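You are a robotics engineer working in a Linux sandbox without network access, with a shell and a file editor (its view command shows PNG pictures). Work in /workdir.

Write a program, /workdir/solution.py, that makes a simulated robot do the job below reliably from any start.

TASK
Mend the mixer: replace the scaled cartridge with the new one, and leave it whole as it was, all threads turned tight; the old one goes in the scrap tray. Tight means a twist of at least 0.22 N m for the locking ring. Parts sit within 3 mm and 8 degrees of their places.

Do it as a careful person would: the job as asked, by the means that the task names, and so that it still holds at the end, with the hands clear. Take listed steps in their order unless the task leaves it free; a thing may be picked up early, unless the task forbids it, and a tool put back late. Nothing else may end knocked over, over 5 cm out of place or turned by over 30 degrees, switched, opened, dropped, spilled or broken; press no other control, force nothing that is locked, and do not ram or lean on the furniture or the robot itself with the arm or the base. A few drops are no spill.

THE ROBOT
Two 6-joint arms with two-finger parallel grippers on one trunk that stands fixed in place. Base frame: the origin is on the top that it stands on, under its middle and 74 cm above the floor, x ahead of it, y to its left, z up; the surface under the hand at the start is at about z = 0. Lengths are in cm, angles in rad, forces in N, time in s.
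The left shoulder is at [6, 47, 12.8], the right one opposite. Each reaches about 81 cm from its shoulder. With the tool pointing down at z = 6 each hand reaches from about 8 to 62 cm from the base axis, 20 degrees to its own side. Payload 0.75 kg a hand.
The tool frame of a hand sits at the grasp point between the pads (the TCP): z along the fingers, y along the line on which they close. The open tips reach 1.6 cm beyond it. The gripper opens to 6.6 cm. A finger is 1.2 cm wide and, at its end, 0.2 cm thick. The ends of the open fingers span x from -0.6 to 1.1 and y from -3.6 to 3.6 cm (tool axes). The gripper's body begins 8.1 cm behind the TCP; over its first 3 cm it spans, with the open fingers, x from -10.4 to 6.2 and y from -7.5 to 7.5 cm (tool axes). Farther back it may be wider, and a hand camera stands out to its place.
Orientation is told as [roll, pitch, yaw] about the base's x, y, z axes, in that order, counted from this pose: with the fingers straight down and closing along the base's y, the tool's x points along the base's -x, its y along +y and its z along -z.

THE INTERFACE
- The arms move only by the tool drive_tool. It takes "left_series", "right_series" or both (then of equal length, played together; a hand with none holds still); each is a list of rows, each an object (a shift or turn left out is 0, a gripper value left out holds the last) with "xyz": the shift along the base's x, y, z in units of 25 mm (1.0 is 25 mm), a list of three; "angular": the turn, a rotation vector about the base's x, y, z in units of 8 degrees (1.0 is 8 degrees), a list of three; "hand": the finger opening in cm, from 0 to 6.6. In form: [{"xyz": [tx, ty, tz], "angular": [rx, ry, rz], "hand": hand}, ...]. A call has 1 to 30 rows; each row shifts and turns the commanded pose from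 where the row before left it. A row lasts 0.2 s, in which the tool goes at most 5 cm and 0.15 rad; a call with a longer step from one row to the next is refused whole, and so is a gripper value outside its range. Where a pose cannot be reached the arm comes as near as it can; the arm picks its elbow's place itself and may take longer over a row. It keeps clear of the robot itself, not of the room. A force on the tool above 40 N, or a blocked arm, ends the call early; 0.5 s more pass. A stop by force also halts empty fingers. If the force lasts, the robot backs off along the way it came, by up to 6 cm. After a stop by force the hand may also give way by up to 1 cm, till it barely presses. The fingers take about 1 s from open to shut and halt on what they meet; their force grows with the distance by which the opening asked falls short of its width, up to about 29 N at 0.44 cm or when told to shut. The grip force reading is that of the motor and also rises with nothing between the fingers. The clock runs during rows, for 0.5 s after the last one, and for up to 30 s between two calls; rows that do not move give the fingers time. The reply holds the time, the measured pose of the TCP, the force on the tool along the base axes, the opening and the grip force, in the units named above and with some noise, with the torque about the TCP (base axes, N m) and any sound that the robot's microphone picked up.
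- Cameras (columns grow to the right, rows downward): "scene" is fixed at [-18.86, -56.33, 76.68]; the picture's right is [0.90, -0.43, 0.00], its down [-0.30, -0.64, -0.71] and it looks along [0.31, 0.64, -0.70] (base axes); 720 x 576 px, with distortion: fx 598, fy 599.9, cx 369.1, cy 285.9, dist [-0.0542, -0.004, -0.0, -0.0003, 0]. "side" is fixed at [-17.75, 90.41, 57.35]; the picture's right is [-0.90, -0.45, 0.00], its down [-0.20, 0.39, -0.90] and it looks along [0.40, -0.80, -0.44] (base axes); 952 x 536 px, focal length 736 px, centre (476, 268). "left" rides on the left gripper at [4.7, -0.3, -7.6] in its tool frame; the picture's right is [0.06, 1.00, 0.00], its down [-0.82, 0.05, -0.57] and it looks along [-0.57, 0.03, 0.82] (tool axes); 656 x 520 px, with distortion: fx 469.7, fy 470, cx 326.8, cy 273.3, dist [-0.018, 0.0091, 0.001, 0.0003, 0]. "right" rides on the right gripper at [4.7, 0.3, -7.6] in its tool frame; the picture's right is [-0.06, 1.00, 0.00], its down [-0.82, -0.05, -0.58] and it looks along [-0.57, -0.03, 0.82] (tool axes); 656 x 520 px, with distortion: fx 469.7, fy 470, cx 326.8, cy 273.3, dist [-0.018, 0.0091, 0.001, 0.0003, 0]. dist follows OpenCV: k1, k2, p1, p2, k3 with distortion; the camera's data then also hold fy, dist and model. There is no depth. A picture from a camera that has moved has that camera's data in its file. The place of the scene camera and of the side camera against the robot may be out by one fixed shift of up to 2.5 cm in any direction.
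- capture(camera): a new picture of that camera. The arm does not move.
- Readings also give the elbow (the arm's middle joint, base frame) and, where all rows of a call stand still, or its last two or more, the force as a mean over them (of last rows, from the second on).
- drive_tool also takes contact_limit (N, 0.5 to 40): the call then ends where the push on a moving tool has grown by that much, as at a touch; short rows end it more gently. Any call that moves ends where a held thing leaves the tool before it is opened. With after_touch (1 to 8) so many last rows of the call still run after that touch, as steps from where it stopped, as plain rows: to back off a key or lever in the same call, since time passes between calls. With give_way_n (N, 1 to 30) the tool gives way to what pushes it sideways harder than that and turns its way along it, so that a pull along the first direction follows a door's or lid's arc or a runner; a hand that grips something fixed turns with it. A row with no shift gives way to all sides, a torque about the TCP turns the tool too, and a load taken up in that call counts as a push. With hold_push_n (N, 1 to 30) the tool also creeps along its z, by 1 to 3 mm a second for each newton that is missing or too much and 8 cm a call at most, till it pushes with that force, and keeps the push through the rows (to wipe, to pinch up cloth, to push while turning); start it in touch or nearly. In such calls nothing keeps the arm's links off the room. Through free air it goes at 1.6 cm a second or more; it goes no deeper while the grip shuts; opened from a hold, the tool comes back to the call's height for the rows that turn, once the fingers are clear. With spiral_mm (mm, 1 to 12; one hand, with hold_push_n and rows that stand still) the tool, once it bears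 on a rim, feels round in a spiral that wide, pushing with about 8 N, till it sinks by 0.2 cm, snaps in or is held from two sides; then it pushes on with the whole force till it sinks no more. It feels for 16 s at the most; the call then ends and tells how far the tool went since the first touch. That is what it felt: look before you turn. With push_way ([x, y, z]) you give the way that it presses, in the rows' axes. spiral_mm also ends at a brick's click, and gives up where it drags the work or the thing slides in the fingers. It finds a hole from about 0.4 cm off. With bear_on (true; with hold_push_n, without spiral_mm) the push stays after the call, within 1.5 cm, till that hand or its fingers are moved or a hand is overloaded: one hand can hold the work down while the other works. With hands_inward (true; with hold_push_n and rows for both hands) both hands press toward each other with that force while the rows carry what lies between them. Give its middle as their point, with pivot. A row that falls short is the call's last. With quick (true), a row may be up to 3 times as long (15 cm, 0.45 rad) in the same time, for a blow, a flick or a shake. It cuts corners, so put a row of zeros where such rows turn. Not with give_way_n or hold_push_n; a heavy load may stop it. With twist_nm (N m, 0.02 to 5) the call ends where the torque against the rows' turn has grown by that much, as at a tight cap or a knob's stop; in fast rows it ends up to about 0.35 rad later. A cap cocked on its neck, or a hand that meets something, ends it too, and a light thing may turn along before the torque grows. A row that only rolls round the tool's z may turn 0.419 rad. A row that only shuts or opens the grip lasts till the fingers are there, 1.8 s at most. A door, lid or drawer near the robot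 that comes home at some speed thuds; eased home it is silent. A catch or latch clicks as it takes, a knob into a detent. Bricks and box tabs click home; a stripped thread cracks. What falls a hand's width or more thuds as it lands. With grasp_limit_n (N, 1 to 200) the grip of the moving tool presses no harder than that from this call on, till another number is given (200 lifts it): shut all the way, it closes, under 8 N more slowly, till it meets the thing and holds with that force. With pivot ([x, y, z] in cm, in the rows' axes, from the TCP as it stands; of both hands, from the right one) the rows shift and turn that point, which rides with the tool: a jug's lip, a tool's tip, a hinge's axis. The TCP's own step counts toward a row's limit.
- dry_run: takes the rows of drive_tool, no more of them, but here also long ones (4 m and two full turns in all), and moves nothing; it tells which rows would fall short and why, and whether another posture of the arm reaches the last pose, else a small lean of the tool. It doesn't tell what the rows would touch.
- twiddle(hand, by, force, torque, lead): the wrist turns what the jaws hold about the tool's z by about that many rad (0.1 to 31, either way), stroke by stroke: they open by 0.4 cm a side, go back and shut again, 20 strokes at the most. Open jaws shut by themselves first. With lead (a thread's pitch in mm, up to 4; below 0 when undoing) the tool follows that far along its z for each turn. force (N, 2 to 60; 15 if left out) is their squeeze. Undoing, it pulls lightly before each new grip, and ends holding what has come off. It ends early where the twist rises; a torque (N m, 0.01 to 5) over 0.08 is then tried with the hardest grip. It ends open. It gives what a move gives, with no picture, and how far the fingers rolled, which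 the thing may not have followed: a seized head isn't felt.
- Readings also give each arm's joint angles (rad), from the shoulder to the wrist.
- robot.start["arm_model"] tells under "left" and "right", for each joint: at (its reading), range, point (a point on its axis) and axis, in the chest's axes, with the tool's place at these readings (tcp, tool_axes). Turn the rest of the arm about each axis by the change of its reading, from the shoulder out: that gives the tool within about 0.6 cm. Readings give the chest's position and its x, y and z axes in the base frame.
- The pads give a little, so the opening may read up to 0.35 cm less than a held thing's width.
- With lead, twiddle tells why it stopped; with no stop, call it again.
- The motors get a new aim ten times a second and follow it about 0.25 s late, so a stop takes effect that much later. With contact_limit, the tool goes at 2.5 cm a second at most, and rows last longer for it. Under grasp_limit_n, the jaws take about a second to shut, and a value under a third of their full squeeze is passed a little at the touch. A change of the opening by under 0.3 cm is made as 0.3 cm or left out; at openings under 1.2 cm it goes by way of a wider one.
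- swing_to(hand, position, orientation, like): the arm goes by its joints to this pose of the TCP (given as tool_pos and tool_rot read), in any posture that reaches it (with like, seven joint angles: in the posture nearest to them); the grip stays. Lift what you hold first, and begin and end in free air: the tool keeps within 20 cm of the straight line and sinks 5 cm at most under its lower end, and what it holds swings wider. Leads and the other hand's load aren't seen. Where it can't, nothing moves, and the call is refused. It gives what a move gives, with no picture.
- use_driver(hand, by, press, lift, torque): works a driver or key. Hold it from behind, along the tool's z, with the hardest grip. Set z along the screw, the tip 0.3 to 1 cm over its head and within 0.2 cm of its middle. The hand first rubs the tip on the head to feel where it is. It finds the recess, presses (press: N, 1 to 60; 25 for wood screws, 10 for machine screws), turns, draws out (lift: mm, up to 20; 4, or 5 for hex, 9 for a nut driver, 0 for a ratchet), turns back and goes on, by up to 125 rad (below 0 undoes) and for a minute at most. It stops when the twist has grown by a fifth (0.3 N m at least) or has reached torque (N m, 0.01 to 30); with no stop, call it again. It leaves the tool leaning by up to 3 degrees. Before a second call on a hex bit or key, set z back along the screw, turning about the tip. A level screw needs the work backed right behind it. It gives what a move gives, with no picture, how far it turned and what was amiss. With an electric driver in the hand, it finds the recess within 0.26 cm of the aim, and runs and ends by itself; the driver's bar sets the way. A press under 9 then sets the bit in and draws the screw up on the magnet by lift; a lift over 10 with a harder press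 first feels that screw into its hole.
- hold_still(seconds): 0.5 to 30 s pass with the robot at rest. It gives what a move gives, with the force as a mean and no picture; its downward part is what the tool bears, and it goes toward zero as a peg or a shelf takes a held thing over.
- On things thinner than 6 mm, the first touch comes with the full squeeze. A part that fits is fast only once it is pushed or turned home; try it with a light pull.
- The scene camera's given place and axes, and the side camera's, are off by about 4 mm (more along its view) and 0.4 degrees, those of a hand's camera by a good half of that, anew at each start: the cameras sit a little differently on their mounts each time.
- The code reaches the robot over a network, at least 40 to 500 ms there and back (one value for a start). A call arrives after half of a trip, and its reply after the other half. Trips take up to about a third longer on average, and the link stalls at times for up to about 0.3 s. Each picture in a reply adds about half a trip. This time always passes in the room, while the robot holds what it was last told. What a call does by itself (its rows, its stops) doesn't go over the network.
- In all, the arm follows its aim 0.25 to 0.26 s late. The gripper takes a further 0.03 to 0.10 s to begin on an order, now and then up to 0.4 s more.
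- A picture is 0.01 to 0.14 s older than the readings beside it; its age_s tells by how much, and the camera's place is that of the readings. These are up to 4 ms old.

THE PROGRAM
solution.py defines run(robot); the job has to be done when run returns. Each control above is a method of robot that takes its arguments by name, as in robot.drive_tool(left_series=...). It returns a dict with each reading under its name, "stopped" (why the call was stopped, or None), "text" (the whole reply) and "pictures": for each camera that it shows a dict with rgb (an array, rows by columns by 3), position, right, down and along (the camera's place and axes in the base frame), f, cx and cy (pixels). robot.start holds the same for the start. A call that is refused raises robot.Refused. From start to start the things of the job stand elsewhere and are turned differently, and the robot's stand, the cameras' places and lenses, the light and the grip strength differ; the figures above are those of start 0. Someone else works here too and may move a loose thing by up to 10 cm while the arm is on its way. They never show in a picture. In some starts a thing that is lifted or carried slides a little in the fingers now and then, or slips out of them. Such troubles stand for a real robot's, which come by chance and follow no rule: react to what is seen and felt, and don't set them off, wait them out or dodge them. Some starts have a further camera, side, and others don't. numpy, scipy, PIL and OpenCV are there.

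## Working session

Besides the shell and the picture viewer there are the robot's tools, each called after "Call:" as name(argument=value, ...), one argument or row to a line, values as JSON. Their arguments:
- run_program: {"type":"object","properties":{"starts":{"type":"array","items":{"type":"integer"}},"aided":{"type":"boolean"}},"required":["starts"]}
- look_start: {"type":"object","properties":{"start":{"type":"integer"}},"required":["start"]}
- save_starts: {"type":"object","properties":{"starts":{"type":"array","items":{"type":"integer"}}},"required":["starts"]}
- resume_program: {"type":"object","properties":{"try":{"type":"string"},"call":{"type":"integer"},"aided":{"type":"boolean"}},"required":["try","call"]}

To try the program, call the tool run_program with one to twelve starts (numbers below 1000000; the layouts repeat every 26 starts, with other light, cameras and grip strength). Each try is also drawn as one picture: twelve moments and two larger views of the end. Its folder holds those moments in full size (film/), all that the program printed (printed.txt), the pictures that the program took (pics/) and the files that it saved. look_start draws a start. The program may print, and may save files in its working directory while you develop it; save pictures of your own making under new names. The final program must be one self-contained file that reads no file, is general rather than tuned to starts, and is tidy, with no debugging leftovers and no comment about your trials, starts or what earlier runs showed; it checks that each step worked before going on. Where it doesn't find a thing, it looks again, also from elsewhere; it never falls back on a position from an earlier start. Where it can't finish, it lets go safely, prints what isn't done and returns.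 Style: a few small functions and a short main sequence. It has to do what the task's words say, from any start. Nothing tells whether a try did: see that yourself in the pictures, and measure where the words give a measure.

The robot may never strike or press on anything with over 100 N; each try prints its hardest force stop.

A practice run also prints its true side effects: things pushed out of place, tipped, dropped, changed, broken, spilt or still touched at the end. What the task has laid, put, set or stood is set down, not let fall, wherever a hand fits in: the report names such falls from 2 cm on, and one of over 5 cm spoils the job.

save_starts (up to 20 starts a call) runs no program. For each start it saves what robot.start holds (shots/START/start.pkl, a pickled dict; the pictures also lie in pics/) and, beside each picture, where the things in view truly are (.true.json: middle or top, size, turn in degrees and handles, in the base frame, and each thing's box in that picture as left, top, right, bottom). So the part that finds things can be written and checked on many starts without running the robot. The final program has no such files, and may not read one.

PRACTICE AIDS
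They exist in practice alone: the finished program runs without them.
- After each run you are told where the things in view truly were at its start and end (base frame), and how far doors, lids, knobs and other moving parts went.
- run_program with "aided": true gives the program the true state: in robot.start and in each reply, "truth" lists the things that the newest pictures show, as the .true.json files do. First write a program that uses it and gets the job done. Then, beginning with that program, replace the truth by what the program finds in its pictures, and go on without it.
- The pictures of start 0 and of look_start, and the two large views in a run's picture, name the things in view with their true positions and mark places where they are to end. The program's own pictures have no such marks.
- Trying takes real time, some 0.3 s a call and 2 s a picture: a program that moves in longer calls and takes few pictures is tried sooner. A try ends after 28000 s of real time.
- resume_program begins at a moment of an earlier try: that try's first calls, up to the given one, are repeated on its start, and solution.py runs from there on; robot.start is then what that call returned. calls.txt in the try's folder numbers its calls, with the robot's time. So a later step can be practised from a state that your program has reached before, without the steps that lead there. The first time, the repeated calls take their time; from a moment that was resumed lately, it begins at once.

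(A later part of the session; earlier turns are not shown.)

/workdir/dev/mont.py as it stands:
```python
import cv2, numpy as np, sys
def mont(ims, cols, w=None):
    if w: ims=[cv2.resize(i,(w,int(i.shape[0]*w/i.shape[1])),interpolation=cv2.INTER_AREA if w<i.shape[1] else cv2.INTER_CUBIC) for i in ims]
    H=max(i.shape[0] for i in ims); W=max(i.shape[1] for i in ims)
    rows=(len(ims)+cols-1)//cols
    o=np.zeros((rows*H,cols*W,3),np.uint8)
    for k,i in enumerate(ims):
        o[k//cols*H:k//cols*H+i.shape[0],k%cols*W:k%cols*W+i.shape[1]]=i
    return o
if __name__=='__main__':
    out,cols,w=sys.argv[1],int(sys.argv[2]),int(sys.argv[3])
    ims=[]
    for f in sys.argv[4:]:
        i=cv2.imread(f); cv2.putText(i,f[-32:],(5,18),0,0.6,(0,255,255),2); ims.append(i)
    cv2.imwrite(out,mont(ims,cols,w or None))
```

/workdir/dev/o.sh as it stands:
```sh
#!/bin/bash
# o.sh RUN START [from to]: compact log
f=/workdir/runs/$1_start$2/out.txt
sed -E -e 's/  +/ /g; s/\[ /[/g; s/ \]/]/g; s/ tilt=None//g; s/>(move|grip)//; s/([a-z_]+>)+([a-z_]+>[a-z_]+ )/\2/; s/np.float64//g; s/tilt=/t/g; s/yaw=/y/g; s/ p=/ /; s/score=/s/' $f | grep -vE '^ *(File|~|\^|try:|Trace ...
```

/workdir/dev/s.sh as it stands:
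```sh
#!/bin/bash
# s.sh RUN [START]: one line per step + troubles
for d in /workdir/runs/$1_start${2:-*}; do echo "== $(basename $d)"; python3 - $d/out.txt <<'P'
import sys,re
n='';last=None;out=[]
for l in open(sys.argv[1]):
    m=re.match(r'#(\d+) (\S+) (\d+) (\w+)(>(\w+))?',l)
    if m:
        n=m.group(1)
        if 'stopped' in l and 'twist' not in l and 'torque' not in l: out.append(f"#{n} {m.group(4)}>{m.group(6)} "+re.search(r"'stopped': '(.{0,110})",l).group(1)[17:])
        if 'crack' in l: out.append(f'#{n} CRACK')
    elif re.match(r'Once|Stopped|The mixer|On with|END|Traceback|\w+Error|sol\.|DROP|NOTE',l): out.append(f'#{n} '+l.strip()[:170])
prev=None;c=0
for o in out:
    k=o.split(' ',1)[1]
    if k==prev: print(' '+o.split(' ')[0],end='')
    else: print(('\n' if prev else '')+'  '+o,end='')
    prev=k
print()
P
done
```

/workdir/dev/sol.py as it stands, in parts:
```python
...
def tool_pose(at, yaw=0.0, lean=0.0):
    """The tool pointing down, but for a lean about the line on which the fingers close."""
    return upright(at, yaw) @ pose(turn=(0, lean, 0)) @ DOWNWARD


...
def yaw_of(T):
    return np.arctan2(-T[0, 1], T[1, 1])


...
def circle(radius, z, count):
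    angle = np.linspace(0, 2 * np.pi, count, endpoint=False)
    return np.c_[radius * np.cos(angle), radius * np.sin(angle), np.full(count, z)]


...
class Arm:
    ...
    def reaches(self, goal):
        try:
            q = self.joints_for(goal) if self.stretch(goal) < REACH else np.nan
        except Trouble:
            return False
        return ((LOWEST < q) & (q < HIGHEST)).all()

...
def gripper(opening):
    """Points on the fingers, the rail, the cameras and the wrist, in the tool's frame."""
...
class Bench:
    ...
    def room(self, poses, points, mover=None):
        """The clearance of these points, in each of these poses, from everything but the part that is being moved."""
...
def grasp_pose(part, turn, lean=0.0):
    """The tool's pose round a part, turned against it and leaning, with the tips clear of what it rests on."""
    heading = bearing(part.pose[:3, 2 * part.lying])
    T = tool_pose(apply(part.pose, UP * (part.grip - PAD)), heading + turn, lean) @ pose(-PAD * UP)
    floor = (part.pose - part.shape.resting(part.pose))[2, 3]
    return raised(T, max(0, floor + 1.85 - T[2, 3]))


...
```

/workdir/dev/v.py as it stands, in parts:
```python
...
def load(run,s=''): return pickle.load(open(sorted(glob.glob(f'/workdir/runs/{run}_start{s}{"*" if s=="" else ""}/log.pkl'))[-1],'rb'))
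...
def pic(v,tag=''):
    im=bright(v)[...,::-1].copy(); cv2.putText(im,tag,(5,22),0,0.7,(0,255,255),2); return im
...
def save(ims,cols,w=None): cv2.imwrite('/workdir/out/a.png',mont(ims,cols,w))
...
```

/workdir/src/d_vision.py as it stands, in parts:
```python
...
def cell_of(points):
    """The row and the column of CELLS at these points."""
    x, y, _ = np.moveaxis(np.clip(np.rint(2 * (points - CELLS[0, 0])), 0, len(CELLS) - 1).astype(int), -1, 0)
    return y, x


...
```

```bash
cd /workdir && dev/s.sh 026
```

```text
== 026_start12
  # NOTE plan [('shroud', 'put_on+travel', 1), ('limiter', 'put_on+descend', 3)]
  #482 DROP ('limiter', 'put_on+descend', 3) row 0 of 1
  #483 refit>put_on (practice drop): the held thing left the tool'} T: limiter [ 0.    0.1  13.95] yaw=1 tilt=0
  #483 Once more, as the heat limiter has slipped out of the fingers.
  #556 DROP ('shroud', 'put_on+travel', 1) row 3 of 12
  #557 refit>put_on (practice drop): the held thing left the tool'} T: shroud [11.7 -3.9  0. ] yaw=3 tilt=0
  #557 Once more, as the shroud has slipped out of the fingers.
  #658 The mixer is mended.
  #659 END real 572 calls 659
== 026_start14
  # NOTE plan [('limiter', 'put_on+descend', 3), ('shroud', 'set_down+travel', 1)]
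  #104 DROP ('shroud', 'set_down+travel', 1) row 5 of 15
  #105 set_aside>set_down (practice drop): the held thing left the tool'} T: shroud [-2.2 23.5  0.1] yaw=157 tilt=90
  #105 Once more, as the shroud has slipped out of the fingers.
  #514 DROP ('limiter', 'put_on+descend', 3) row 0 of 1
  #515 refit>put_on (practice drop): the held thing left the tool'} T: limiter [ 0.    0.   13.95] yaw=3 tilt=0
  #515 Once more, as the heat limiter has slipped out of the fingers.
  #573 refit>take  (left hand): the force on the tool passed its limit at 40 N (the readings are from after the
  #588 Once more, as the left arm was held up on its way (None).
  #700 The mixer is mended.
  #701 END real 632 calls 701
== 026_start15
  # NOTE plan [('limiter', 'set_down+travel', 1), ('shroud', 'put_on+travel', 1)]
  #135 DROP ('limiter', 'set_down+travel', 1) row 6 of 16
  #136 set_aside>set_down (practice drop): the held thing left the tool'} T: limiter [ 2.5  35.6   0.05] yaw=-85 tilt=0
  #136 Once more, as the heat limiter has slipped out of the fingers.
  #465 set_aside>set_down  (left hand): the force on the tool passed its limit at 42 N (the readings are from after the
  #465 Once more, as the left arm was held up on its way (stopped in row 10 (left hand): the force on the tool passed its limit at 42 N (the readings are from after the stop); t
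  #737 Stopped, as the heat limiter does not get to its place. Not done: refit the heat limiter, refit the shroud, refit the handle
  #750 Traceback (most recent call last):
  #750 END real 640 calls 750
== 026_start17
  # NOTE plan [('new', 'put_on+travel', 1), ('shroud', 'put_on+descend', 3)]
  #350 DROP ('new', 'put_on+travel', 1) row 10 of 30
  #351 refit>put_on (practice drop): the held thing left the tool'} T: new [  2.66 -14.96  -2.1 ] yaw=106 tilt=90
  #351 Once more, as the new cartridge has slipped out of the fingers.
  #623 DROP ('shroud', 'put_on+descend', 3) row 0 of 1
  #624 refit>put_on (practice drop): the held thing left the tool'} T: shroud [ 0.   0.  10.9] yaw=0 tilt=0
  #624 Once more, as the shroud has slipped out of the fingers.
  #766 The mixer is mended.
  #767 END real 674 calls 767
== 026_start19
  # NOTE plan [('scaled', 'take+lift', 3), ('new', 'put_on+descend', 3)]
  #269 DROP ('scaled', 'take+lift', 3) row 0 of 1
  #270 scrap>take (practice drop): the held thing left the tool'} T: sca [-0.05  0.01 10.2 ] yaw=3 tilt=0
  #270 Once more, as the scaled cartridge has slid down in the fingers.
  #376 DROP ('new', 'put_on+descend', 3) row 0 of 1
  #377 refit>put_on (practice drop): the held thing left the tool'} T: new [-0.05  0.   10.2 ] yaw=0 tilt=1
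  #377 Once more, as the new cartridge has slid down in the fingers.
  #378 set_aside>set_down (left hand): the held thing left the tool; the commanded pose is now the measured one'} T: ne
  #378 Once more, as the new cartridge has slipped out of the fingers.
  #673 The mixer is mended.
  #674 END real 530 calls 674
== 026_start3
  # NOTE plan [('new', 'put_on+descend', 3), ('shroud', 'set_down+travel', 1)]
  #105 DROP ('shroud', 'set_down+travel', 1) row 3 of 11
  #106 set_aside>set_down (practice drop): the held thing left the tool'} T: shroud [26.8 -9.2  0.1] yaw=-5 tilt=90
  #106 Once more, as the shroud has slipped out of the fingers.
  #343 DROP ('new', 'put_on+descend', 3) row 0 of 1
  #344 refit>put_on (practice drop): the held thing left the tool'} T: new [ 1.74  1.16 10.5 ] yaw=23 tilt=81
  #344 Once more, as the new cartridge has slipped out of the fingers.
  #400 Stopped, as the new cartridge is nowhere to be seen. Not done: refit the new cartridge, refit the locking ring, refit the heat limiter, refit the shroud, refit the handle
  #401 END real 482 calls 401
```

```bash
cd /workdir && W=230 dev/o.sh 026 15 440 475 | grep -v "push\|>roll\|>steer"; tail -30 runs/026_start15/out.txt | cut -c1-200 | grep -v "^#" ; grep -n "leaflet" runs/026_start15/printed.txt | head; cat runs/026_start15/printed.txt | tail -5
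```

```text
#442 l 764 screw_down>tighten [-0.1 -0.03 13.61] t[-0.5 -0.9] y-54 F=[-0.7 4.4 0.8] Tz=-0.01 w=3.86 foot=[-0.17 -0.09 11.41] 
#443 l 765 screw_down>tighten [-0.1 -0.03 13.62] t[-0.7 -0.9] y-54 F=[-1.8 1.2 0.4] Tz=0.58 w=3.89 foot=[-0.17 -0.09 11.42] 
#444 l 766 screw_down>tighten [-0.11 -0.02 13.62] t[-0.7 -0.9] y-54 F=[-0.9 4.3 -0.4] Tz=-0.29 w=3.89 foot=[-0.18 -0.08 11.42] 
#445 l 767 put_on>let_go [-0.12 -0. 13.63] t[-0.6 -0.9] y-53 F=[-0.5 2.7 -1.1] Tz=-0.1 w=5.88 
#446 l 768 put_on>let_go [-0.16 0.04 16.87] t[-1. 0.1] y-54 F=[0.7 -0.3 -3.8] Tz=-0.07 w=5.88 
#447 l 771 look_from>travel [-0.64 1.85 21.25] t[-0.1 -0.5] y-73 F=[-0.7 1.4 -4.3] Tz=0.13 w=6.58 
#448 VIEW 71 look_at>look_from 
 locate ng ring v71 [-0.02 0.11 11.44] y-0.0 t[-0.6 1.6] up=1.0 s0.89
#449 l 778 look_from>travel [5.99 26. 24.78] t[0.6 1.7] y94 F=[3.3 -1.4 2.4] Tz=-0.09 w=6.58 
#450 l 781 look_from>travel [7.3 31.55 22.74] t[-0.5 1.6] y139 F=[2.8 -1.4 3.3] Tz=-0.09 w=6.58 
#451 VIEW 72 look_at>look_from 
 locate limiter v72 [2.51 35.55 0.] y-0.0 t[0. -0.] up=1.0 s1.00
 best_grasp ((0.5235987755982988), (0.7853981633974483))
#452 l 789 reach_for>travel [4.82 36.6 5.13] t[-32.9 -21.] y32 F=[-4.8 -2.8 0.1] Tz=0.0 w=4.56 
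#453 VIEW 73 take>reach_for 
 refine v73 [2.57 35.62 0.06] y0.0 t[0. 0.] up=1.0 s1.00
#458 VIEW 74 take>reach_for 
 refine v74 [2.6 35.66 0.09] y0.0 t[0.1 0.1] up=1.0 s1.00
#462 l 797 reach_for>close_on [3.06 35.87 1.85] t[-35.4 -19.9] y29 F=[2.1 0.8 2.2] Tz=-0.06 w=2.55 T: limiter [2.4 35.6 0.05] y-85 t0
#463 l 798 refit>take [2.7 35.75 3.01] t[-36.1 -20.2] y29 F=[-0.8 -0.7 -4.6] Tz=-0.02 w=2.55 foot=[2.21 35.52 1.25] {'odd': ["left hand out of reach, approached as far as the arm can: row 1 (row 1: the arm would meet the robot's b
#464 l 799 set_down>travel [2.7 35.75 3.06] t[-36.1 -20.2] y29 F=[-0.4 -0.1 -4.4] Tz=-0.03 w=2.55 foot=[2.21 35.52 1.3] {'odd': ["left hand out of reach, approached as far as the arm can: row 1 (row 1: the arm would meet the robot
#465 l 802 set_down>travel [6.76 23.9 1.31] t[-42.5 -0.8] y2 F=[4.3 -2.7 0.1] Tz=-0.01 w=2.55 foot=[6.17 23.96 -0.42] {'stopped': 'stopped in row 10 (left hand): the force on the tool passed its limit at 42 N (the readings are fro
Once more, as the left arm was held up on its way (stopped in row 10 (left hand): the force on the tool passed its limit at 42 N (the readings are from after the stop); the commanded pose is now the measured one).
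#466 l 809 set_down>travel [16.25 -5.77 11.93] t[-1.3 0.8] y-115 F=[-4.6 9.5 -1.6] Tz=0.11 w=2.55 foot=[15.88 -6.57 10.33] T: limiter [16.2 -5.7 10.35] y124 t47
#467 l 811 set_down>travel [16.27 -6.25 6.45] t[27.5 28.5] y-135 F=[1.1 -2.2 1.5] Tz=-0.08 w=2.55 foot=[16.61 -5.93 4.67] T: limiter [16.8 -5.6 5.15] y112 t4
    hook.go(Dropper(robot,plan,seed),lambda r:(print('NOTE plan',plan),sol.run(r)))
                                                                       ~~~~~~~^^^
  File "/workdir/dev/sol.py", line 1232, in run
    withdraw(bench)
    ~~~~~~~~^^^^^^^
  File "/workdir/dev/sol.py", line 1214, in withdraw
    action(bench)
    ~~~~~~^^^^^^^
  File "/workdir/dev/sol.py", line 1212, in <lambda>
    for action in (set_aside, lambda bench: bench.arm.load and let_go(bench.arm), lambda bench: park(bench.arm)):
                                                                                                ~~~~^^^^^^^^^^^
  File "/workdir/dev/sol.py", line 713, in park
    arm.travel(arm.base @ tool_pose((16, 29 * side, 30), -side * 1.6))
    ~~~~~~~~~~^^^^^^^^^^^^^^^^^^^^^^^^^^^^^^^^^^^^^^^^^^^^^^^^^^^^^^^^
  File "/workdir/dev/sol.py", line 366, in travel
    self.drive(*np.vstack([aims, end]) + self.aim - self.q, opening=opening)
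    ~~~~~~~~~~^^^^^^^^^^^^^^^^^^^^^^^^^^^^^^^^^^^^^^^^^^^^^^^^^^^^^^^^^^^^^^
  File "/workdir/dev/sol.py", line 334, in drive
    self.read(self.robot.drive_tool(**{f"{self.side}_series": rows[first:first + 30]}, **options))
              ~~~~~~~~~~~~~~~~~~~~~^^^^^^^^^^^^^^^^^^^^^^^^^^^^^^^^^^^^^^^^^^^^^^^^^^^^^^^^^^^^^^
  File "/workdir/dev/inject.py", line 23, in drive_tool
    return s.r.drive_tool(**k)
           ~~~~~~~~~~~~~~^^^^^
           ~~~~~~~~~~~~^^
Refused: row 1 steps farther than a row can; nothing moved
END real 640 calls 750
```

View /workdir/runs/026_start15/film.png

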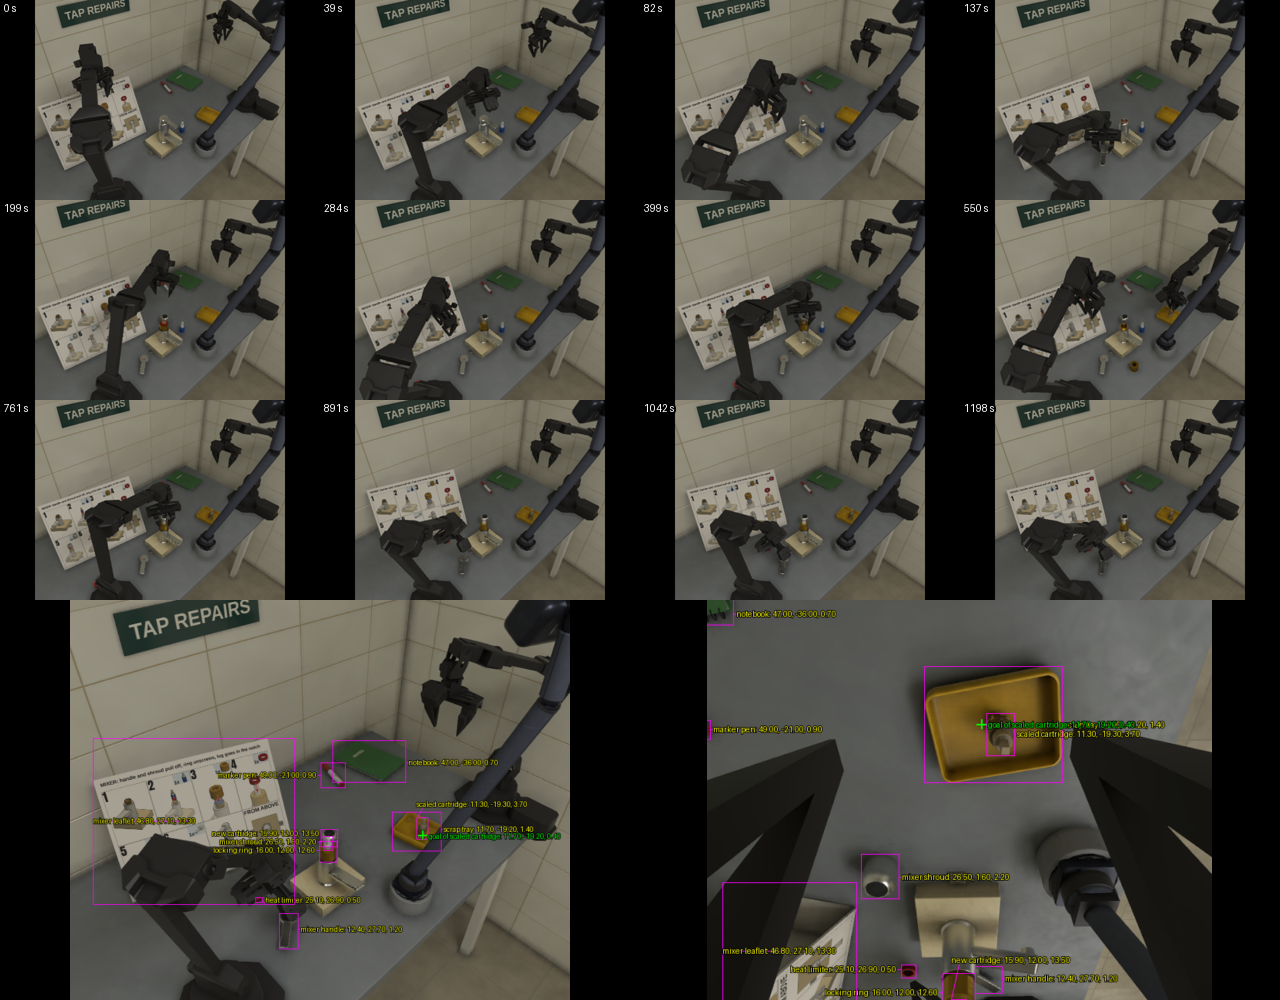

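```bash
cd /workdir && grep -E "^#46[345] " runs/026_start15/out.txt | cut -c150-700; W=170 dev/o.sh 026 15 466 560 | grep -v "push\|>roll\|>steer\|refine" | head -70; python3 - <<'E'
import sys; sys.path.insert(0,'dev')
from v import *
D=load('026',15); last=None
for n,t in sorted([(c['n'],c['truth']) for c in D['calls']]+[(v.n,v.truth) for v in D['views']],key=lambda e:e[0]):
    for o in t or []:
        if 'leaflet' in o['name']:
            s=(np.round(o['centre'],1).tolist(),round(o['yaw']))
            if s!=last: print(n,s)
            last=s
E
```

```text
 hand out of reach, approached as far as the arm can: row 1 (row 1: the arm would meet the robot's body; short by 0.7 cm and 0.0 rad)"]} T: limiter [ 2.   35.5   1.15] yaw=-86 tilt=1
d': ["left hand out of reach, approached as far as the arm can: row 1 (row 1: the arm would meet the robot's body; short by 1.1 cm and 0.105 rad)"]} T: limiter [ 2.1  35.5   1.25] yaw=-86 tilt=1
pped': 'stopped in row 10 (left hand): the force on the tool passed its limit at 42 N (the readings are from after the stop); the commanded pose is now the measured one'} T: limiter [ 6.   24.    0.05] yaw=-111 tilt=1
#466 l 809 set_down>travel [16.25 -5.77 11.93] t[-1.3 0.8] y-115 F=[-4.6 9.5 -1.6] Tz=0.11 w=2.55 foot=[15.88 -6.57 10.33] T: limiter [16.2 -5.7 10.35] y124 t47
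#467 l 811 set_down>travel [16.27 -6.25 6.45] t[27.5 28.5] y-135 F=[1.1 -2.2 1.5] Tz=-0.08 w=2.55 foot=[16.61 -5.93 4.67] T: limiter [16.8 -5.6 5.15] y112 t4
#479 l 822 set_down>let_go [16.06 -6.33 2.27] t[28.9 29.] y-135 F=[1.8 -3.5 1.5] Tz=-0.04 w=4.56 T: limiter [16.8 -5.6 0.05] y112 t0
#480 l 823 set_down>let_go [14.02 -8.1 4.94] t[28.9 29.1] y-135 F=[-2.9 12.3 0.8] Tz=0.01 w=4.56 
#481 l 829 look_from>travel [10.94 -4.85 21.18] t[0.1 1.7] y-11 F=[-0.4 1.8 -3.4] Tz=-0.1 w=6.55 
#482 VIEW 75 look_at>look_from 
 locate limiter v75 [16.7 -5.59 0.01] y-164.5 t[-0.1 0.] up=1.0 s1.00
 best_grasp ((0.2617993877991494), (0.4363323129985824))
#483 l 836 reach_for>travel [14.98 -7.22 6.68] t[20. 10.7] y-149 F=[0.7 -1.2 2.4] Tz=0.13 w=4.56 
#484 VIEW 76 take>reach_for 
#490 VIEW 77 take>reach_for 
#494 l 846 reach_for>close_on [16.54 -5.76 1.76] t[21.1 12.4] y-150 F=[2.8 -6.7 4.4] Tz=0.04 w=2.55 T: limiter [16.8 -5.5 0.05] y112 t0
#495 l 847 refit>take [16.29 -5.21 4.26] t[20.2 14.1] y-150 F=[-0.7 0.2 -4.3] Tz=0.05 w=2.55 foot=[16.49 -5.01 2.6] T: limiter [16.5 -4.9 2.45] y112 t2
#496 l 853 set_down>travel [9.15 14.81 7.81] t[24.7 -0.9] y-180 F=[3. -4.9 -0.9] Tz=0.16 w=2.55 foot=[9.43 14.78 6.15] T: limiter [9.4 14.9 6.05] y82 t1
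#508 l 864 set_down>let_go [8.81 14.94 1.74] t[24.9 -0.8] y179 F=[-1.6 1. -0.1] Tz=-0.06 w=4.54 T: limiter [9. 15.1 0.05] y82 t0
#509 l 866 set_down>let_go [6.99 15.61 4.56] t[24.6 0.5] y180 F=[0.2 0.9 -4.6] Tz=0.04 w=4.54 
#510 l 871 look_from>travel [4.81 19.24 14.97] t[0.7 0.4] y-46 F=[-0.9 0.4 -4.6] Tz=-0.1 w=6.55 
#511 VIEW 78 look_at>look_from 
 locate limiter v78 [8.99 15.13 0.02] y164.7 t[-0.1 0.1] up=1.0 s1.00
 best_grasp ((0.2617993877991494), (0.4363323129985824))
#512 l 878 reach_for>travel [7.36 14.72 5.94] t[23.8 -0.] y-179 F=[2.6 -4.4 -0.2] Tz=0.18 w=4.54 
#513 VIEW 79 take>reach_for 
#518 VIEW 80 take>reach_for 
#522 l 886 reach_for>close_on [8.69 15.11 1.94] t[24. -0.4] y179 F=[1.5 -1.2 2.7] Tz=-0.1 w=2.55 T: limiter [9.1 15.2 0.05] y82 t0
#523 l 887 refit>take [8.48 15.67 5.3] t[23.8 0.5] y179 F=[-1.4 0. -4.4] Tz=0.05 w=2.55 foot=[8.82 15.71 3.48] T: limiter [8.9 15.8 3.35] y83 t1
#524 l 891 set_down>travel [8.98 14.66 7.22] t[23.8 -0.2] y-179 F=[2.8 -4.8 -0.6] Tz=0.12 w=2.55 foot=[9.32 14.65 5.4] T: limiter [9.4 14.8 5.25] y84 t1
#534 l 900 set_down>let_go [8.59 15.1 1.88] t[24. -0.4] y-180 F=[-1.2 1.3 1.6] Tz=0.16 w=4.54 T: limiter [9. 15. 0.05] y85 t0
#535 l 901 set_down>let_go [7.01 15.69 5.05] t[24.1 0.3] y-179 F=[0.3 1. -5.7] Tz=0.02 w=4.54 
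#536 l 907 look_from>travel [4.89 19.23 14.7] t[1. 1.2] y-46 F=[-1.3 1.3 -3.4] Tz=-0.13 w=6.61 
#537 VIEW 81 look_at>look_from 
 locate limiter v81 [8.92 15.05 0.04] y165.5 t[-0.1 0.1] up=1.0 s1.00
 best_grasp ((0.2617993877991494), (0.4363323129985824))
#538 l 914 reach_for>travel [7.28 14.35 6.11] t[23.8 -0.] y-178 F=[0.9 -1. 1.7] Tz=0.14 w=4.51 
#539 VIEW 82 take>reach_for 
#545 VIEW 83 take>reach_for 
#548 l 922 reach_for>close_on [8.67 14.95 1.93] t[24. 0.3] y180 F=[0. -0.8 4.] Tz=0.01 w=2.55 T: limiter [9.1 15.1 0.05] y85 t0
#549 l 923 refit>take [8.47 15.64 5.19] t[23.9 1.3] y-180 F=[0.5 0.6 -4.3] Tz=0.04 w=2.55 foot=[8.8 15.72 3.39] T: limiter [8.9 15.8 3.25] y86 t1
#550 l 927 set_down>travel [9.02 14.55 7.37] t[24. -0.2] y-179 F=[3.4 -5.4 0.] Tz=0.11 w=2.55 foot=[9.36 14.58 5.57] T: limiter [9.4 14.7 5.45] y86 t1
1 ([40.3, 32.8, 13.3], -99)
465 ([46.8, 27.1, 13.3], -107)
```

```bash
cd /workdir/dev && cat > t3.py <<'E'
from ev import *
D=load('026',15); B=D['bench']
for p,(T,_) in zip(PARTS,D['parts']): p.pose=T; print(p.name,T[:3,3],round(np.degrees(yaw_of(T))))
arm=B.arm; arm.load=None
part=LIMITER
for turn in np.radians(np.arange(-180,180,30)):
    T=grasp_pose(part,turn); held=inv(T)@part.pose
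    print(round(np.degrees(turn)),arm.reaches(T),held[2,2].round(2),B.left.reaches(tool_pose(UP*(part.seat+part.grip),turn)),B.room([T],gripper(part.width+2),part))
h=B.height; im=cv2.applyColorMap(np.uint8(np.clip(h+1,0,28)*9),cv2.COLORMAP_JET); im=cv2.resize(im,None,fx=4,fy=4,interpolation=0)
for p in PARTS:
    y,x=cell_of(p.middle); cv2.circle(im,(int(x*4),int(y*4)),8,(255,255,255),2)
cv2.imwrite('/workdir/out/a.png',im[::-1])
E
python3 t3.py
```

```text
handle [-1.49 13.55  0.02] -47
shroud [ 10.55 -10.38  -0.18] 1
heat limiter [ 9.1  14.72  0.13] 165
locking ring [-0.02  0.11 11.44] 0
scaled cartridge [ -4.53 -31.01   0.08] 86
new cartridge [-0.   -0.09 10.27] 0
-180 True -1.0 True [-0.73]
-150 True -1.0 True [-0.77]
-120 True -1.0 True [-0.8]
-90 True -1.0 True [-0.74]
-60 True -1.0 True [-0.82]
-30 False -1.0 True [-0.78]
0 True -1.0 True [-0.62]
30 True -1.0 True [-0.68]
60 True -1.0 True [-0.82]
90 True -1.0 True [-0.75]
120 True -1.0 False [-0.82]
150 True -1.0 True [-0.84]
```

View /workdir/out/a.png

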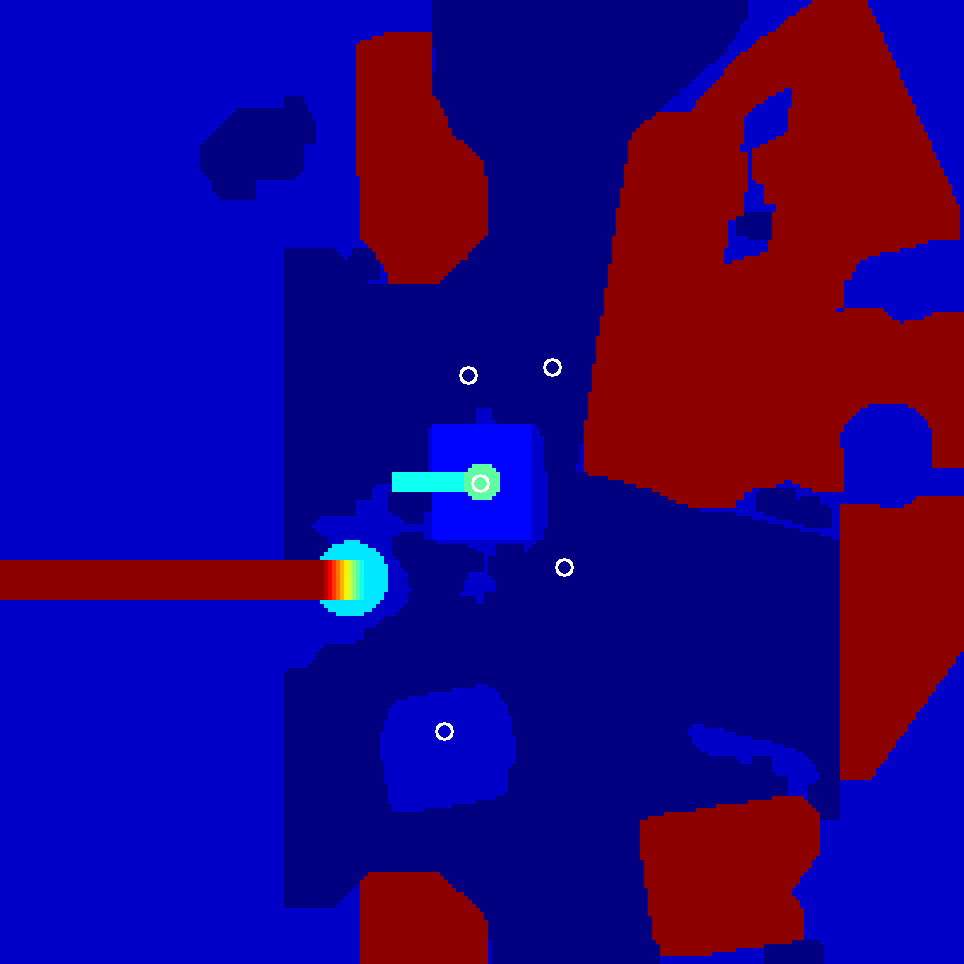

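```bash
cd /workdir && W=250 dev/o.sh 026 14 548 600 | grep -v "refine\|VIEW" | cut -c1-260; grep -E "^#(573|58[678]) " runs/026_start14/out.txt | cut -c150-600
```

```text
#548 l 917 descend>steer [-0.17 -0.06 20.59] t[-0.3 0.2] y1 F=[-1.1 -1.2 2.8] Tz=0.09 w=2.56 foot=[-0.06 -0.13 18.65] T: limiter [-0.1 -0.1 18.75] y3 t1
#549 l 918 steer>push [-0.18 0.06 20.08] t[-0.4 0.5] y0 F=[-1. -1. 4.] Tz=0.07 w=2.56 foot=[-0.07 -0. 18.14] T: limiter [-0.1 0. 18.25] y3 t1
#550 l 919 steer>push [-0.18 -0.01 19.45] t[-0.4 0.5] y1 F=[0. -1.4 3.] Tz=0.07 w=2.56 foot=[-0.07 -0.07 17.51] T: limiter [-0.1 -0.1 17.55] y3 t1
#551 l 920 steer>push [-0.09 0.11 18.93] t[-0.4 0.6] y1 F=[-0.7 -2.4 3.3] Tz=0.1 w=2.56 foot=[0.02 0.05 16.99] T: limiter [0. 0.1 17.05] y3 t1
#552 l 921 steer>push [-0.08 0.09 18.53] t[-0.4 0.6] y1 F=[0.8 -1.1 3.9] Tz=0.04 w=2.56 foot=[0.03 0.03 16.59] T: limiter [0. 0.1 16.65] y3 t1
#553 l 922 steer>push [-0.05 0.11 17.96] t[-0.4 0.6] y1 F=[0. -2.3 4.2] Tz=-0.04 w=2.56 foot=[0.07 0.05 16.02] T: limiter [0. 0. 16.05] y3 t1
#554 l 923 steer>push [-0.04 0.05 17.4] t[-0.4 0.6] y1 F=[0.8 -1.7 3.4] Tz=-0.02 w=2.56 foot=[0.07 -0.01 15.46] T: limiter [0. 0. 15.55] y3 t1
#555 l 924 lower>push [-0.04 0.02 17.2] t[-0.4 0.6] y1 F=[-0.5 -0.9 4.] Tz=0.0 w=2.56 foot=[0.07 -0.04 15.26] T: limiter [0. 0. 15.35] y3 t1
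#556 l 924 lower>push [-0.05 0.07 16.95] t[-0.4 0.6] y1 F=[1.1 -0.9 3.2] Tz=-0.05 w=2.56 foot=[0.06 0.01 15.01] T: limiter [0. 0. 15.05] y3 t1
#557 l 925 lower>push [-0.06 0.07 16.73] t[-0.4 0.5] y1 F=[0.3 -1.7 3.2] Tz=-0.06 w=2.56 foot=[0.06 0. 14.79] T: limiter [0. 0. 14.85] y3 t1
#558 l 926 lower>push [-0.03 0.03 16.5] t[-0.4 0.5] y1 F=[0.4 -0.7 4.1] Tz=-0.04 w=2.56 foot=[0.09 -0.04 14.56] T: limiter [0. 0. 14.65] y3 t1
#559 l 927 lower>push [-0.05 0.09 16.32] t[-0.4 0.5] y1 F=[0.5 -1.9 3.4] Tz=-0.04 w=2.56 foot=[0.07 0.02 14.38] T: limiter [0. 0. 14.45] y3 t1
#560 l 928 lower>push [-0.02 0.09 16.17] t[-0.4 0.4] y1 F=[0. -2.6 2.8] Tz=-0.01 w=2.56 foot=[0.09 0.02 14.23] T: limiter [0. 0. 14.35] y3 t1
#561 l 929 lower>push [-0.05 0.08 15.99] t[-0.4 0.5] y1 F=[-0.4 -1.2 3.5] Tz=-0.02 w=2.56 foot=[0.06 0.01 14.06] T: limiter [0. 0. 14.15] y3 t1
#562 l 930 lower>push [-0.01 0.08 15.89] t[-0.5 0.6] y1 F=[1.6 -3.7 7.6] Tz=-0.07 w=2.56 foot=[0.1 0.02 13.95] T: limiter [0. 0. 14.05] y4 t1
#563 l 931 lower>push [-0.01 0.07 15.88] t[-0.4 0.6] y1 F=[1. -2.7 10.6] Tz=-0.07 w=2.56 foot=[0.1 0.01 13.95] 
#564 l 932 relieve>push [-0.01 0.07 15.88] t[-0.4 0.5] y1 F=[0.5 -1. 6.4] Tz=-0.05 w=2.56 foot=[0.1 0.01 13.95] 
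#565 l 933 relieve>push [-0.01 0.07 15.88] t[-0.4 0.5] y1 F=[0.6 -1.9 5.] Tz=-0.04 w=2.56 foot=[0.1 0.01 13.95] 
#566 l 934 relieve>push [-0.01 0.08 15.88] t[-0.4 0.6] y1 F=[-0.6 0.9 -0.6] Tz=0.02 w=2.56 foot=[0.1 0.02 13.95] 
#567 l 935 put_on>let_go [0.04 0.19 15.88] t[-0.3 0.9] y1 F=[1. 0.2 1.6] Tz=-0.04 w=4.56 T: limiter [0. 0. 13.95] y4 t0
#568 l 936 put_on>let_go [-0.03 0.41 18.81] t[-0.6 2.5] y1 F=[-0.2 0.8 -4.2] Tz=-0.08 w=4.56 
#569 l 939 look_from>travel [-0.47 1.55 21.53] t[-0.3 -0.8] y-74 F=[-0.6 -4. -0.9] Tz=0.06 w=6.55 
 locate limiter v88 [0.01 0.11 14.29] y-0.0 t[-0.7 1.2] up=1.0 s0.93
#571 l 946 look_from>travel [-3.39 17.57 22.65] t[0.5 -0.4] y79 F=[0.5 -4.1 4.] Tz=-0.05 w=6.55 
 locate shroud v89 [-4.18 24.37 2.24] y-23.8 t[52.4 -23.1] up=0.0 s0.96
 best_grasp ((0.0), (0.7853981633974483))
#573 l 954 reach_for>travel [0.75 22.47 7.76] t[-33. 14.9] y-25 F=[1.7 -1.1 -3.6] Tz=0.04 w=6.55 {'stopped': 'stopped in row 27 (left hand): the force on the tool passed its limit at 40 N (the readings are from after the stop); the commanded pose is 
#575 l 956 descend>steer [-0.55 22.65 7.36] t[-36. 15.8] y-24 F=[2.2 1.5 1.1] Tz=-0.07 w=6.55 
#576 l 956 descend>steer [-1.03 22.95 6.66] t[-37.2 16.7] y-24 F=[0.9 -1. 3.1] Tz=-0.13 w=6.55 
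#577 l 958 steer>push [-0.97 22.86 5.93] t[-37.2 16.7] y-24 F=[-0.2 -1.2 5.7] Tz=-0.11 w=6.55 
#578 l 958 steer>push [-0.97 22.85 5.29] t[-37.2 16.6] y-24 F=[-1.1 -1.7 6.3] Tz=-0.11 w=6.55 
#579 l 959 steer>push [-0.84 22.79 4.53] t[-37.1 16.7] y-24 F=[-0.3 -2.9 5.7] Tz=-0.03 w=6.55 
#580 l 960 steer>push [-0.78 22.81 3.94] t[-37.1 16.7] y-24 F=[-1.6 -2.5 6.] Tz=-0.15 w=6.55 
#582 l 961 steer>push [-1.45 23.3 3.34] t[-37.2 16.7] y-24 F=[2.2 -0.9 2.5] Tz=-0.05 w=6.55 
#583 l 962 steer>push [-1.52 23.3 3.02] t[-37.2 16.6] y-23 F=[0.1 -1.3 6.5] Tz=-0.17 w=6.55 
#584 l 963 settle>steer [-1.71 23.38 2.78] t[-37. 16.8] y-24 F=[1.8 0.1 2.9] Tz=0.04 w=6.55 
#585 l 965 reach_for>close_on [-1.75 23.38 2.77] t[-37. 16.8] y-24 F=[1.8 -1.2 3.] Tz=0.0 w=4.46 T: shroud [-2.2 23.6 0.1] y155 t90
#586 l 966 refit>take [-1.63 23.37 3.35] t[-36.5 16.6] y-25 F=[4.2 -3.3 -10.] Tz=-0.08 w=4.46 foot=[-3.94 24.39 2.87] {'odd': ["left hand out of reach, approached as far as the arm can: row 1 (row 1: the arm would meet the robot's body; short by 0.9 
#587 l 967 set_down>travel [-1.62 23.37 3.38] t[-36.6 16.6] y-25 F=[5.4 -2.9 -11.6] Tz=-0.06 w=4.46 foot=[-3.93 24.39 2.9] {'odd': ["left hand out of reach, approached as far as the arm can: row 1 (row 1: the arm would meet the robot's body; short by
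#588 l 969 set_down>travel [-2.12 22.94 1.81] t[-14.9 29.1] y-51 F=[2.3 -6.2 33.3] Tz=0.33 w=4.28 foot=[-3.56 24.86 0.87] T: shroud [-2.3 23.1 0.2] y133 t89
Once more, as the left arm was held up on its way (None).
#589 l 976 set_down>travel [-12.04 6.56 8.55] t[31.2 -18.1] y-26 F=[-0.5 -1.6 3.2] Tz=0.06 w=4.28 foot=[-11.96 6.3 5.98] T: shroud [-12.6 6.7 6.3] y-170 t17
#590 l 977 set_down>travel [-11.99 6.36 6.78] t[29.7 -27.8] y-44 F=[-0.2 -1.3 2.6] Tz=0.15 w=4.28 foot=[-11.65 6.03 4.25] T: shroud [-12.5 6.7 4.5] y173 t10
#591 l 978 descend>steer [-12.34 6.27 5.75] t[28.4 -28.5] y-45 F=[0.8 -1.7 3.] Tz=0.04 w=4.28 foot=[-12.04 5.94 3.22] T: shroud [-12.8 6.6 3.5] y172 t11
#592 l 979 steer>push [-12.32 6.24 4.71] t[28.5 -28.7] y-45 F=[-0.4 -2.1 3.8] Tz=0.05 w=4.28 foot=[-12.01 5.89 2.18] T: shroud [-12.8 6.6 2.4] y172 t10
#593 l 980 steer>push [-12.21 6.42 3.49] t[28.7 -28.7] y-45 F=[-0.6 -2.4 3.9] Tz=0.05 w=4.28 foot=[-11.9 6.08 0.95] T: shroud [-12.7 6.8 1.2] y172 t10
#594 l 981 lower>push [-12.23 6.39 3.25] t[28.8 -28.7] y-45 F=[-0.2 -1.2 2.7] Tz=0.06 w=4.28 foot=[-11.91 6.05 0.71] T: shroud [-12.7 6.7 0.9] y172 t10
#595 l 982 lower>push [-12.24 6.38 3.08] t[28.7 -28.8] y-45 F=[-1.2 -2.3 3.6] Tz=0.04 w=4.28 foot=[-11.92 6.03 0.55] T: shroud [-12.7 6.7 0.8] y172 t10
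#596 l 983 lower>push [-12.22 6.37 2.84] t[28.8 -28.7] y-45 F=[-0.4 -1.5 4.] Tz=0.08 w=4.28 foot=[-11.9 6.02 0.3] T: shroud [-12.7 6.7 0.5] y172 t10
#597 l 984 lower>push [-12.24 6.37 2.67] t[28.8 -28.8] y-45 F=[-0.6 -0.2 5.] Tz=0.02 w=4.28 foot=[-11.92 6.02 0.14] T: shroud [-12.7 6.7 0.4] y172 t10
#598 l 984 lower>push [-12.25 6.36 2.67] t[28.9 -28.9] y-45 F=[0.1 1.2 8.9] Tz=0.01 w=4.28 foot=[-11.93 6. 0.14] T: shroud [-12.7 6.7 0.3] y172 t10
#599 l 985 relieve>push [-12.25 6.35 2.67] t[29. -29.] y-45 F=[0.7 -0.3 5.] Tz=0.04 w=4.28 foot=[-11.92 5.99 0.14] 
#600 l 986 relieve>push [-12.26 6.36 2.66] t[28.9 -28.9] y-46 F=[-0.6 -3.3 -0.6] Tz=0.05 w=4.28 foot=[-11.93 6.01 0.13] T: shroud [-12.7 6.7 0.3] y171 t10
 27 (left hand): the force on the tool passed its limit at 40 N (the readings are from after the stop); the commanded pose is now the measured one'} 
left hand out of reach, approached as far as the arm can: row 1 (row 1: the arm would meet the robot's body; short by 0.9 cm and 0.0 rad)"]} T: shroud [-2.  23.5  0.7] yaw=156 tilt=89
{'odd': ["left hand out of reach, approached as far as the arm can: row 1 (row 1: the arm would meet the robot's body; short by 1.0 cm and 0.105 rad)"]} T: shroud [-2.  23.6  0.7] yaw=156 tilt=89
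shroud [-2.3 23.1  0.2] yaw=133 tilt=89
```

```bash
cd /workdir && W=200 dev/o.sh 026 3 330 352 | cut -c1-220; cd dev; python3 - <<'E'
from v import *
D=load('026',3); V=[v for v in D['views'] if v.n>338][:6]
save([pic(v,f'{v.i} {v.tag[-30:]}') for v in V],3,430)
E
```

```text
#330 l 559 steer>push [5.6 -9.3 8.65] t[0.3 0.2] y67 F=[-0.3 -1.7 3.1] Tz=0.13 w=3.65 
#331 l 560 steer>push [5.65 -9.28 7.89] t[0.3 0.2] y67 F=[0.3 -1.8 3.6] Tz=0.06 w=3.65 
#332 l 560 steer>push [5.64 -9.19 7.27] t[0.3 0.2] y67 F=[0.1 -1. 2.5] Tz=0.0 w=3.65 
#333 l 561 steer>push [5.67 -9.29 6.69] t[0.3 0.1] y67 F=[0.6 -2.5 3.1] Tz=-0.03 w=3.65 
#334 VIEW 64 take>reach_for 
 refine v64 [5.67 -9.2 -0.06] y66.5 t[-0.1 -0.3] up=1.0 s0.88
#335 l 562 steer>push [5.69 -9.3 6.12] t[0.2 0.3] y68 F=[0.4 -1.4 2.9] Tz=-0.07 w=3.65 
#336 l 563 steer>push [5.69 -9.24 5.58] t[0.4 0.3] y68 F=[1.1 -1.7 3.7] Tz=-0.05 w=3.65 
#337 l 564 descend>steer [5.61 -9.27 5.16] t[0. 0.4] y67 F=[0.3 -0.5 3.5] Tz=0.12 w=3.65 
#338 l 565 reach_for>close_on [5.61 -9.29 5.12] t[-0.1 0.2] y67 F=[0.4 -2.3 5.3] Tz=0.08 w=1.65 T: new [5.46 -9.26 0.] y67 t0
#339 l 566 refit>take [5.46 -8.75 7.55] t[-0.8 2.] y66 F=[0.2 0.5 -5.5] Tz=0.02 w=1.65 foot=[5.46 -8.5 2.37] T: new [5.36 -8.56 2.4] y67 t2
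#340 l 571 put_on>travel [0.22 -0.13 19.75] t[-0.1 -1.4] y1 F=[2.7 -8.2 1.7] Tz=0.1 w=1.65 foot=[0.31 -0.29 14.56] T: new [0.15 -0.09 14.6] y2 t2
#341 VIEW 65 put_on>check_hold T: new [0.15 -0.1 14.5] y1 t2
 refine v65 [0.24 -0.18 14.31] y0.5 t[0.5 1.5] up=1.0 s0.87
#342 l 572 descend>steer [-0.09 0.02 19.64] t[0. -0.7] y0 F=[-0.4 0.9 3.] Tz=0.04 w=1.65 foot=[-0.01 0.05 14.29] T: new [-0.15 0.1 14.4] y1 t1
#343 l 573 steer>push [-0.09 -0.06 18.55] t[0.1 -0.6] y0 F=[1.4 -1.1 1.9] Tz=-0.06 w=1.65 foot=[-0. -0.01 13.19] T: new [-0.15 0. 13.4] y1 t1
DROP ('new', 'put_on+descend', 3) row 0 of 1
#344 l 576 steer>push [-0.06 -0.09 17.6] t[0.1 -0.5] y0 F=[0. -1.3 1.9] Tz=0.0 w=0.0 foot=[0.02 -0.04 12.24] {'stopped': 'stopped in row 1 (practice drop): the held thing left the tool'} T: new [1.74 
Once more, as the new cartridge has slipped out of the fingers.
#345 l 580 look_from>travel [-0.77 1.98 20.03] t[-0.9 1.8] y-74 F=[-1.5 2.3 -4.7] Tz=0.13 w=6.6 
#346 VIEW 66 look_at>look_from 
 locate rtridge v66 [0.01 -0.64 10.35] y-29.3 t[-8.4 18.8] up=0.9 s0.38
#347 l 585 look_from>travel [-1.66 -0.41 21.46] t[0.6 -0.8] y17 F=[0.3 7.2 -3.2] Tz=-0.05 w=6.6 
#348 VIEW 67 look_at>look_from 
 locate rtridge v67 [0.54 -0.26 11.09] y6.4 t[-23.6 -0.1] up=0.9 s0.48
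#349 l 593 look_from>travel [-0.35 -0.39 24.3] t[-0.3 0.3] y-178 F=[-2. 6.8 -4.9] Tz=0.08 w=6.6 
#350 l 595 look_from>travel [-0.13 -0.26 24.73] t[0. 0.5] y149 F=[-2.1 4.5 -3.8] Tz=0.08 w=6.6 
#351 VIEW 68 look_round>look_from 
#352 l 599 look_from>travel [0.07 -0.27 24.93] t[-0.6 0.1] y-121 F=[-1.5 3.2 -3.6] Tz=-0.11 w=6.6 
```

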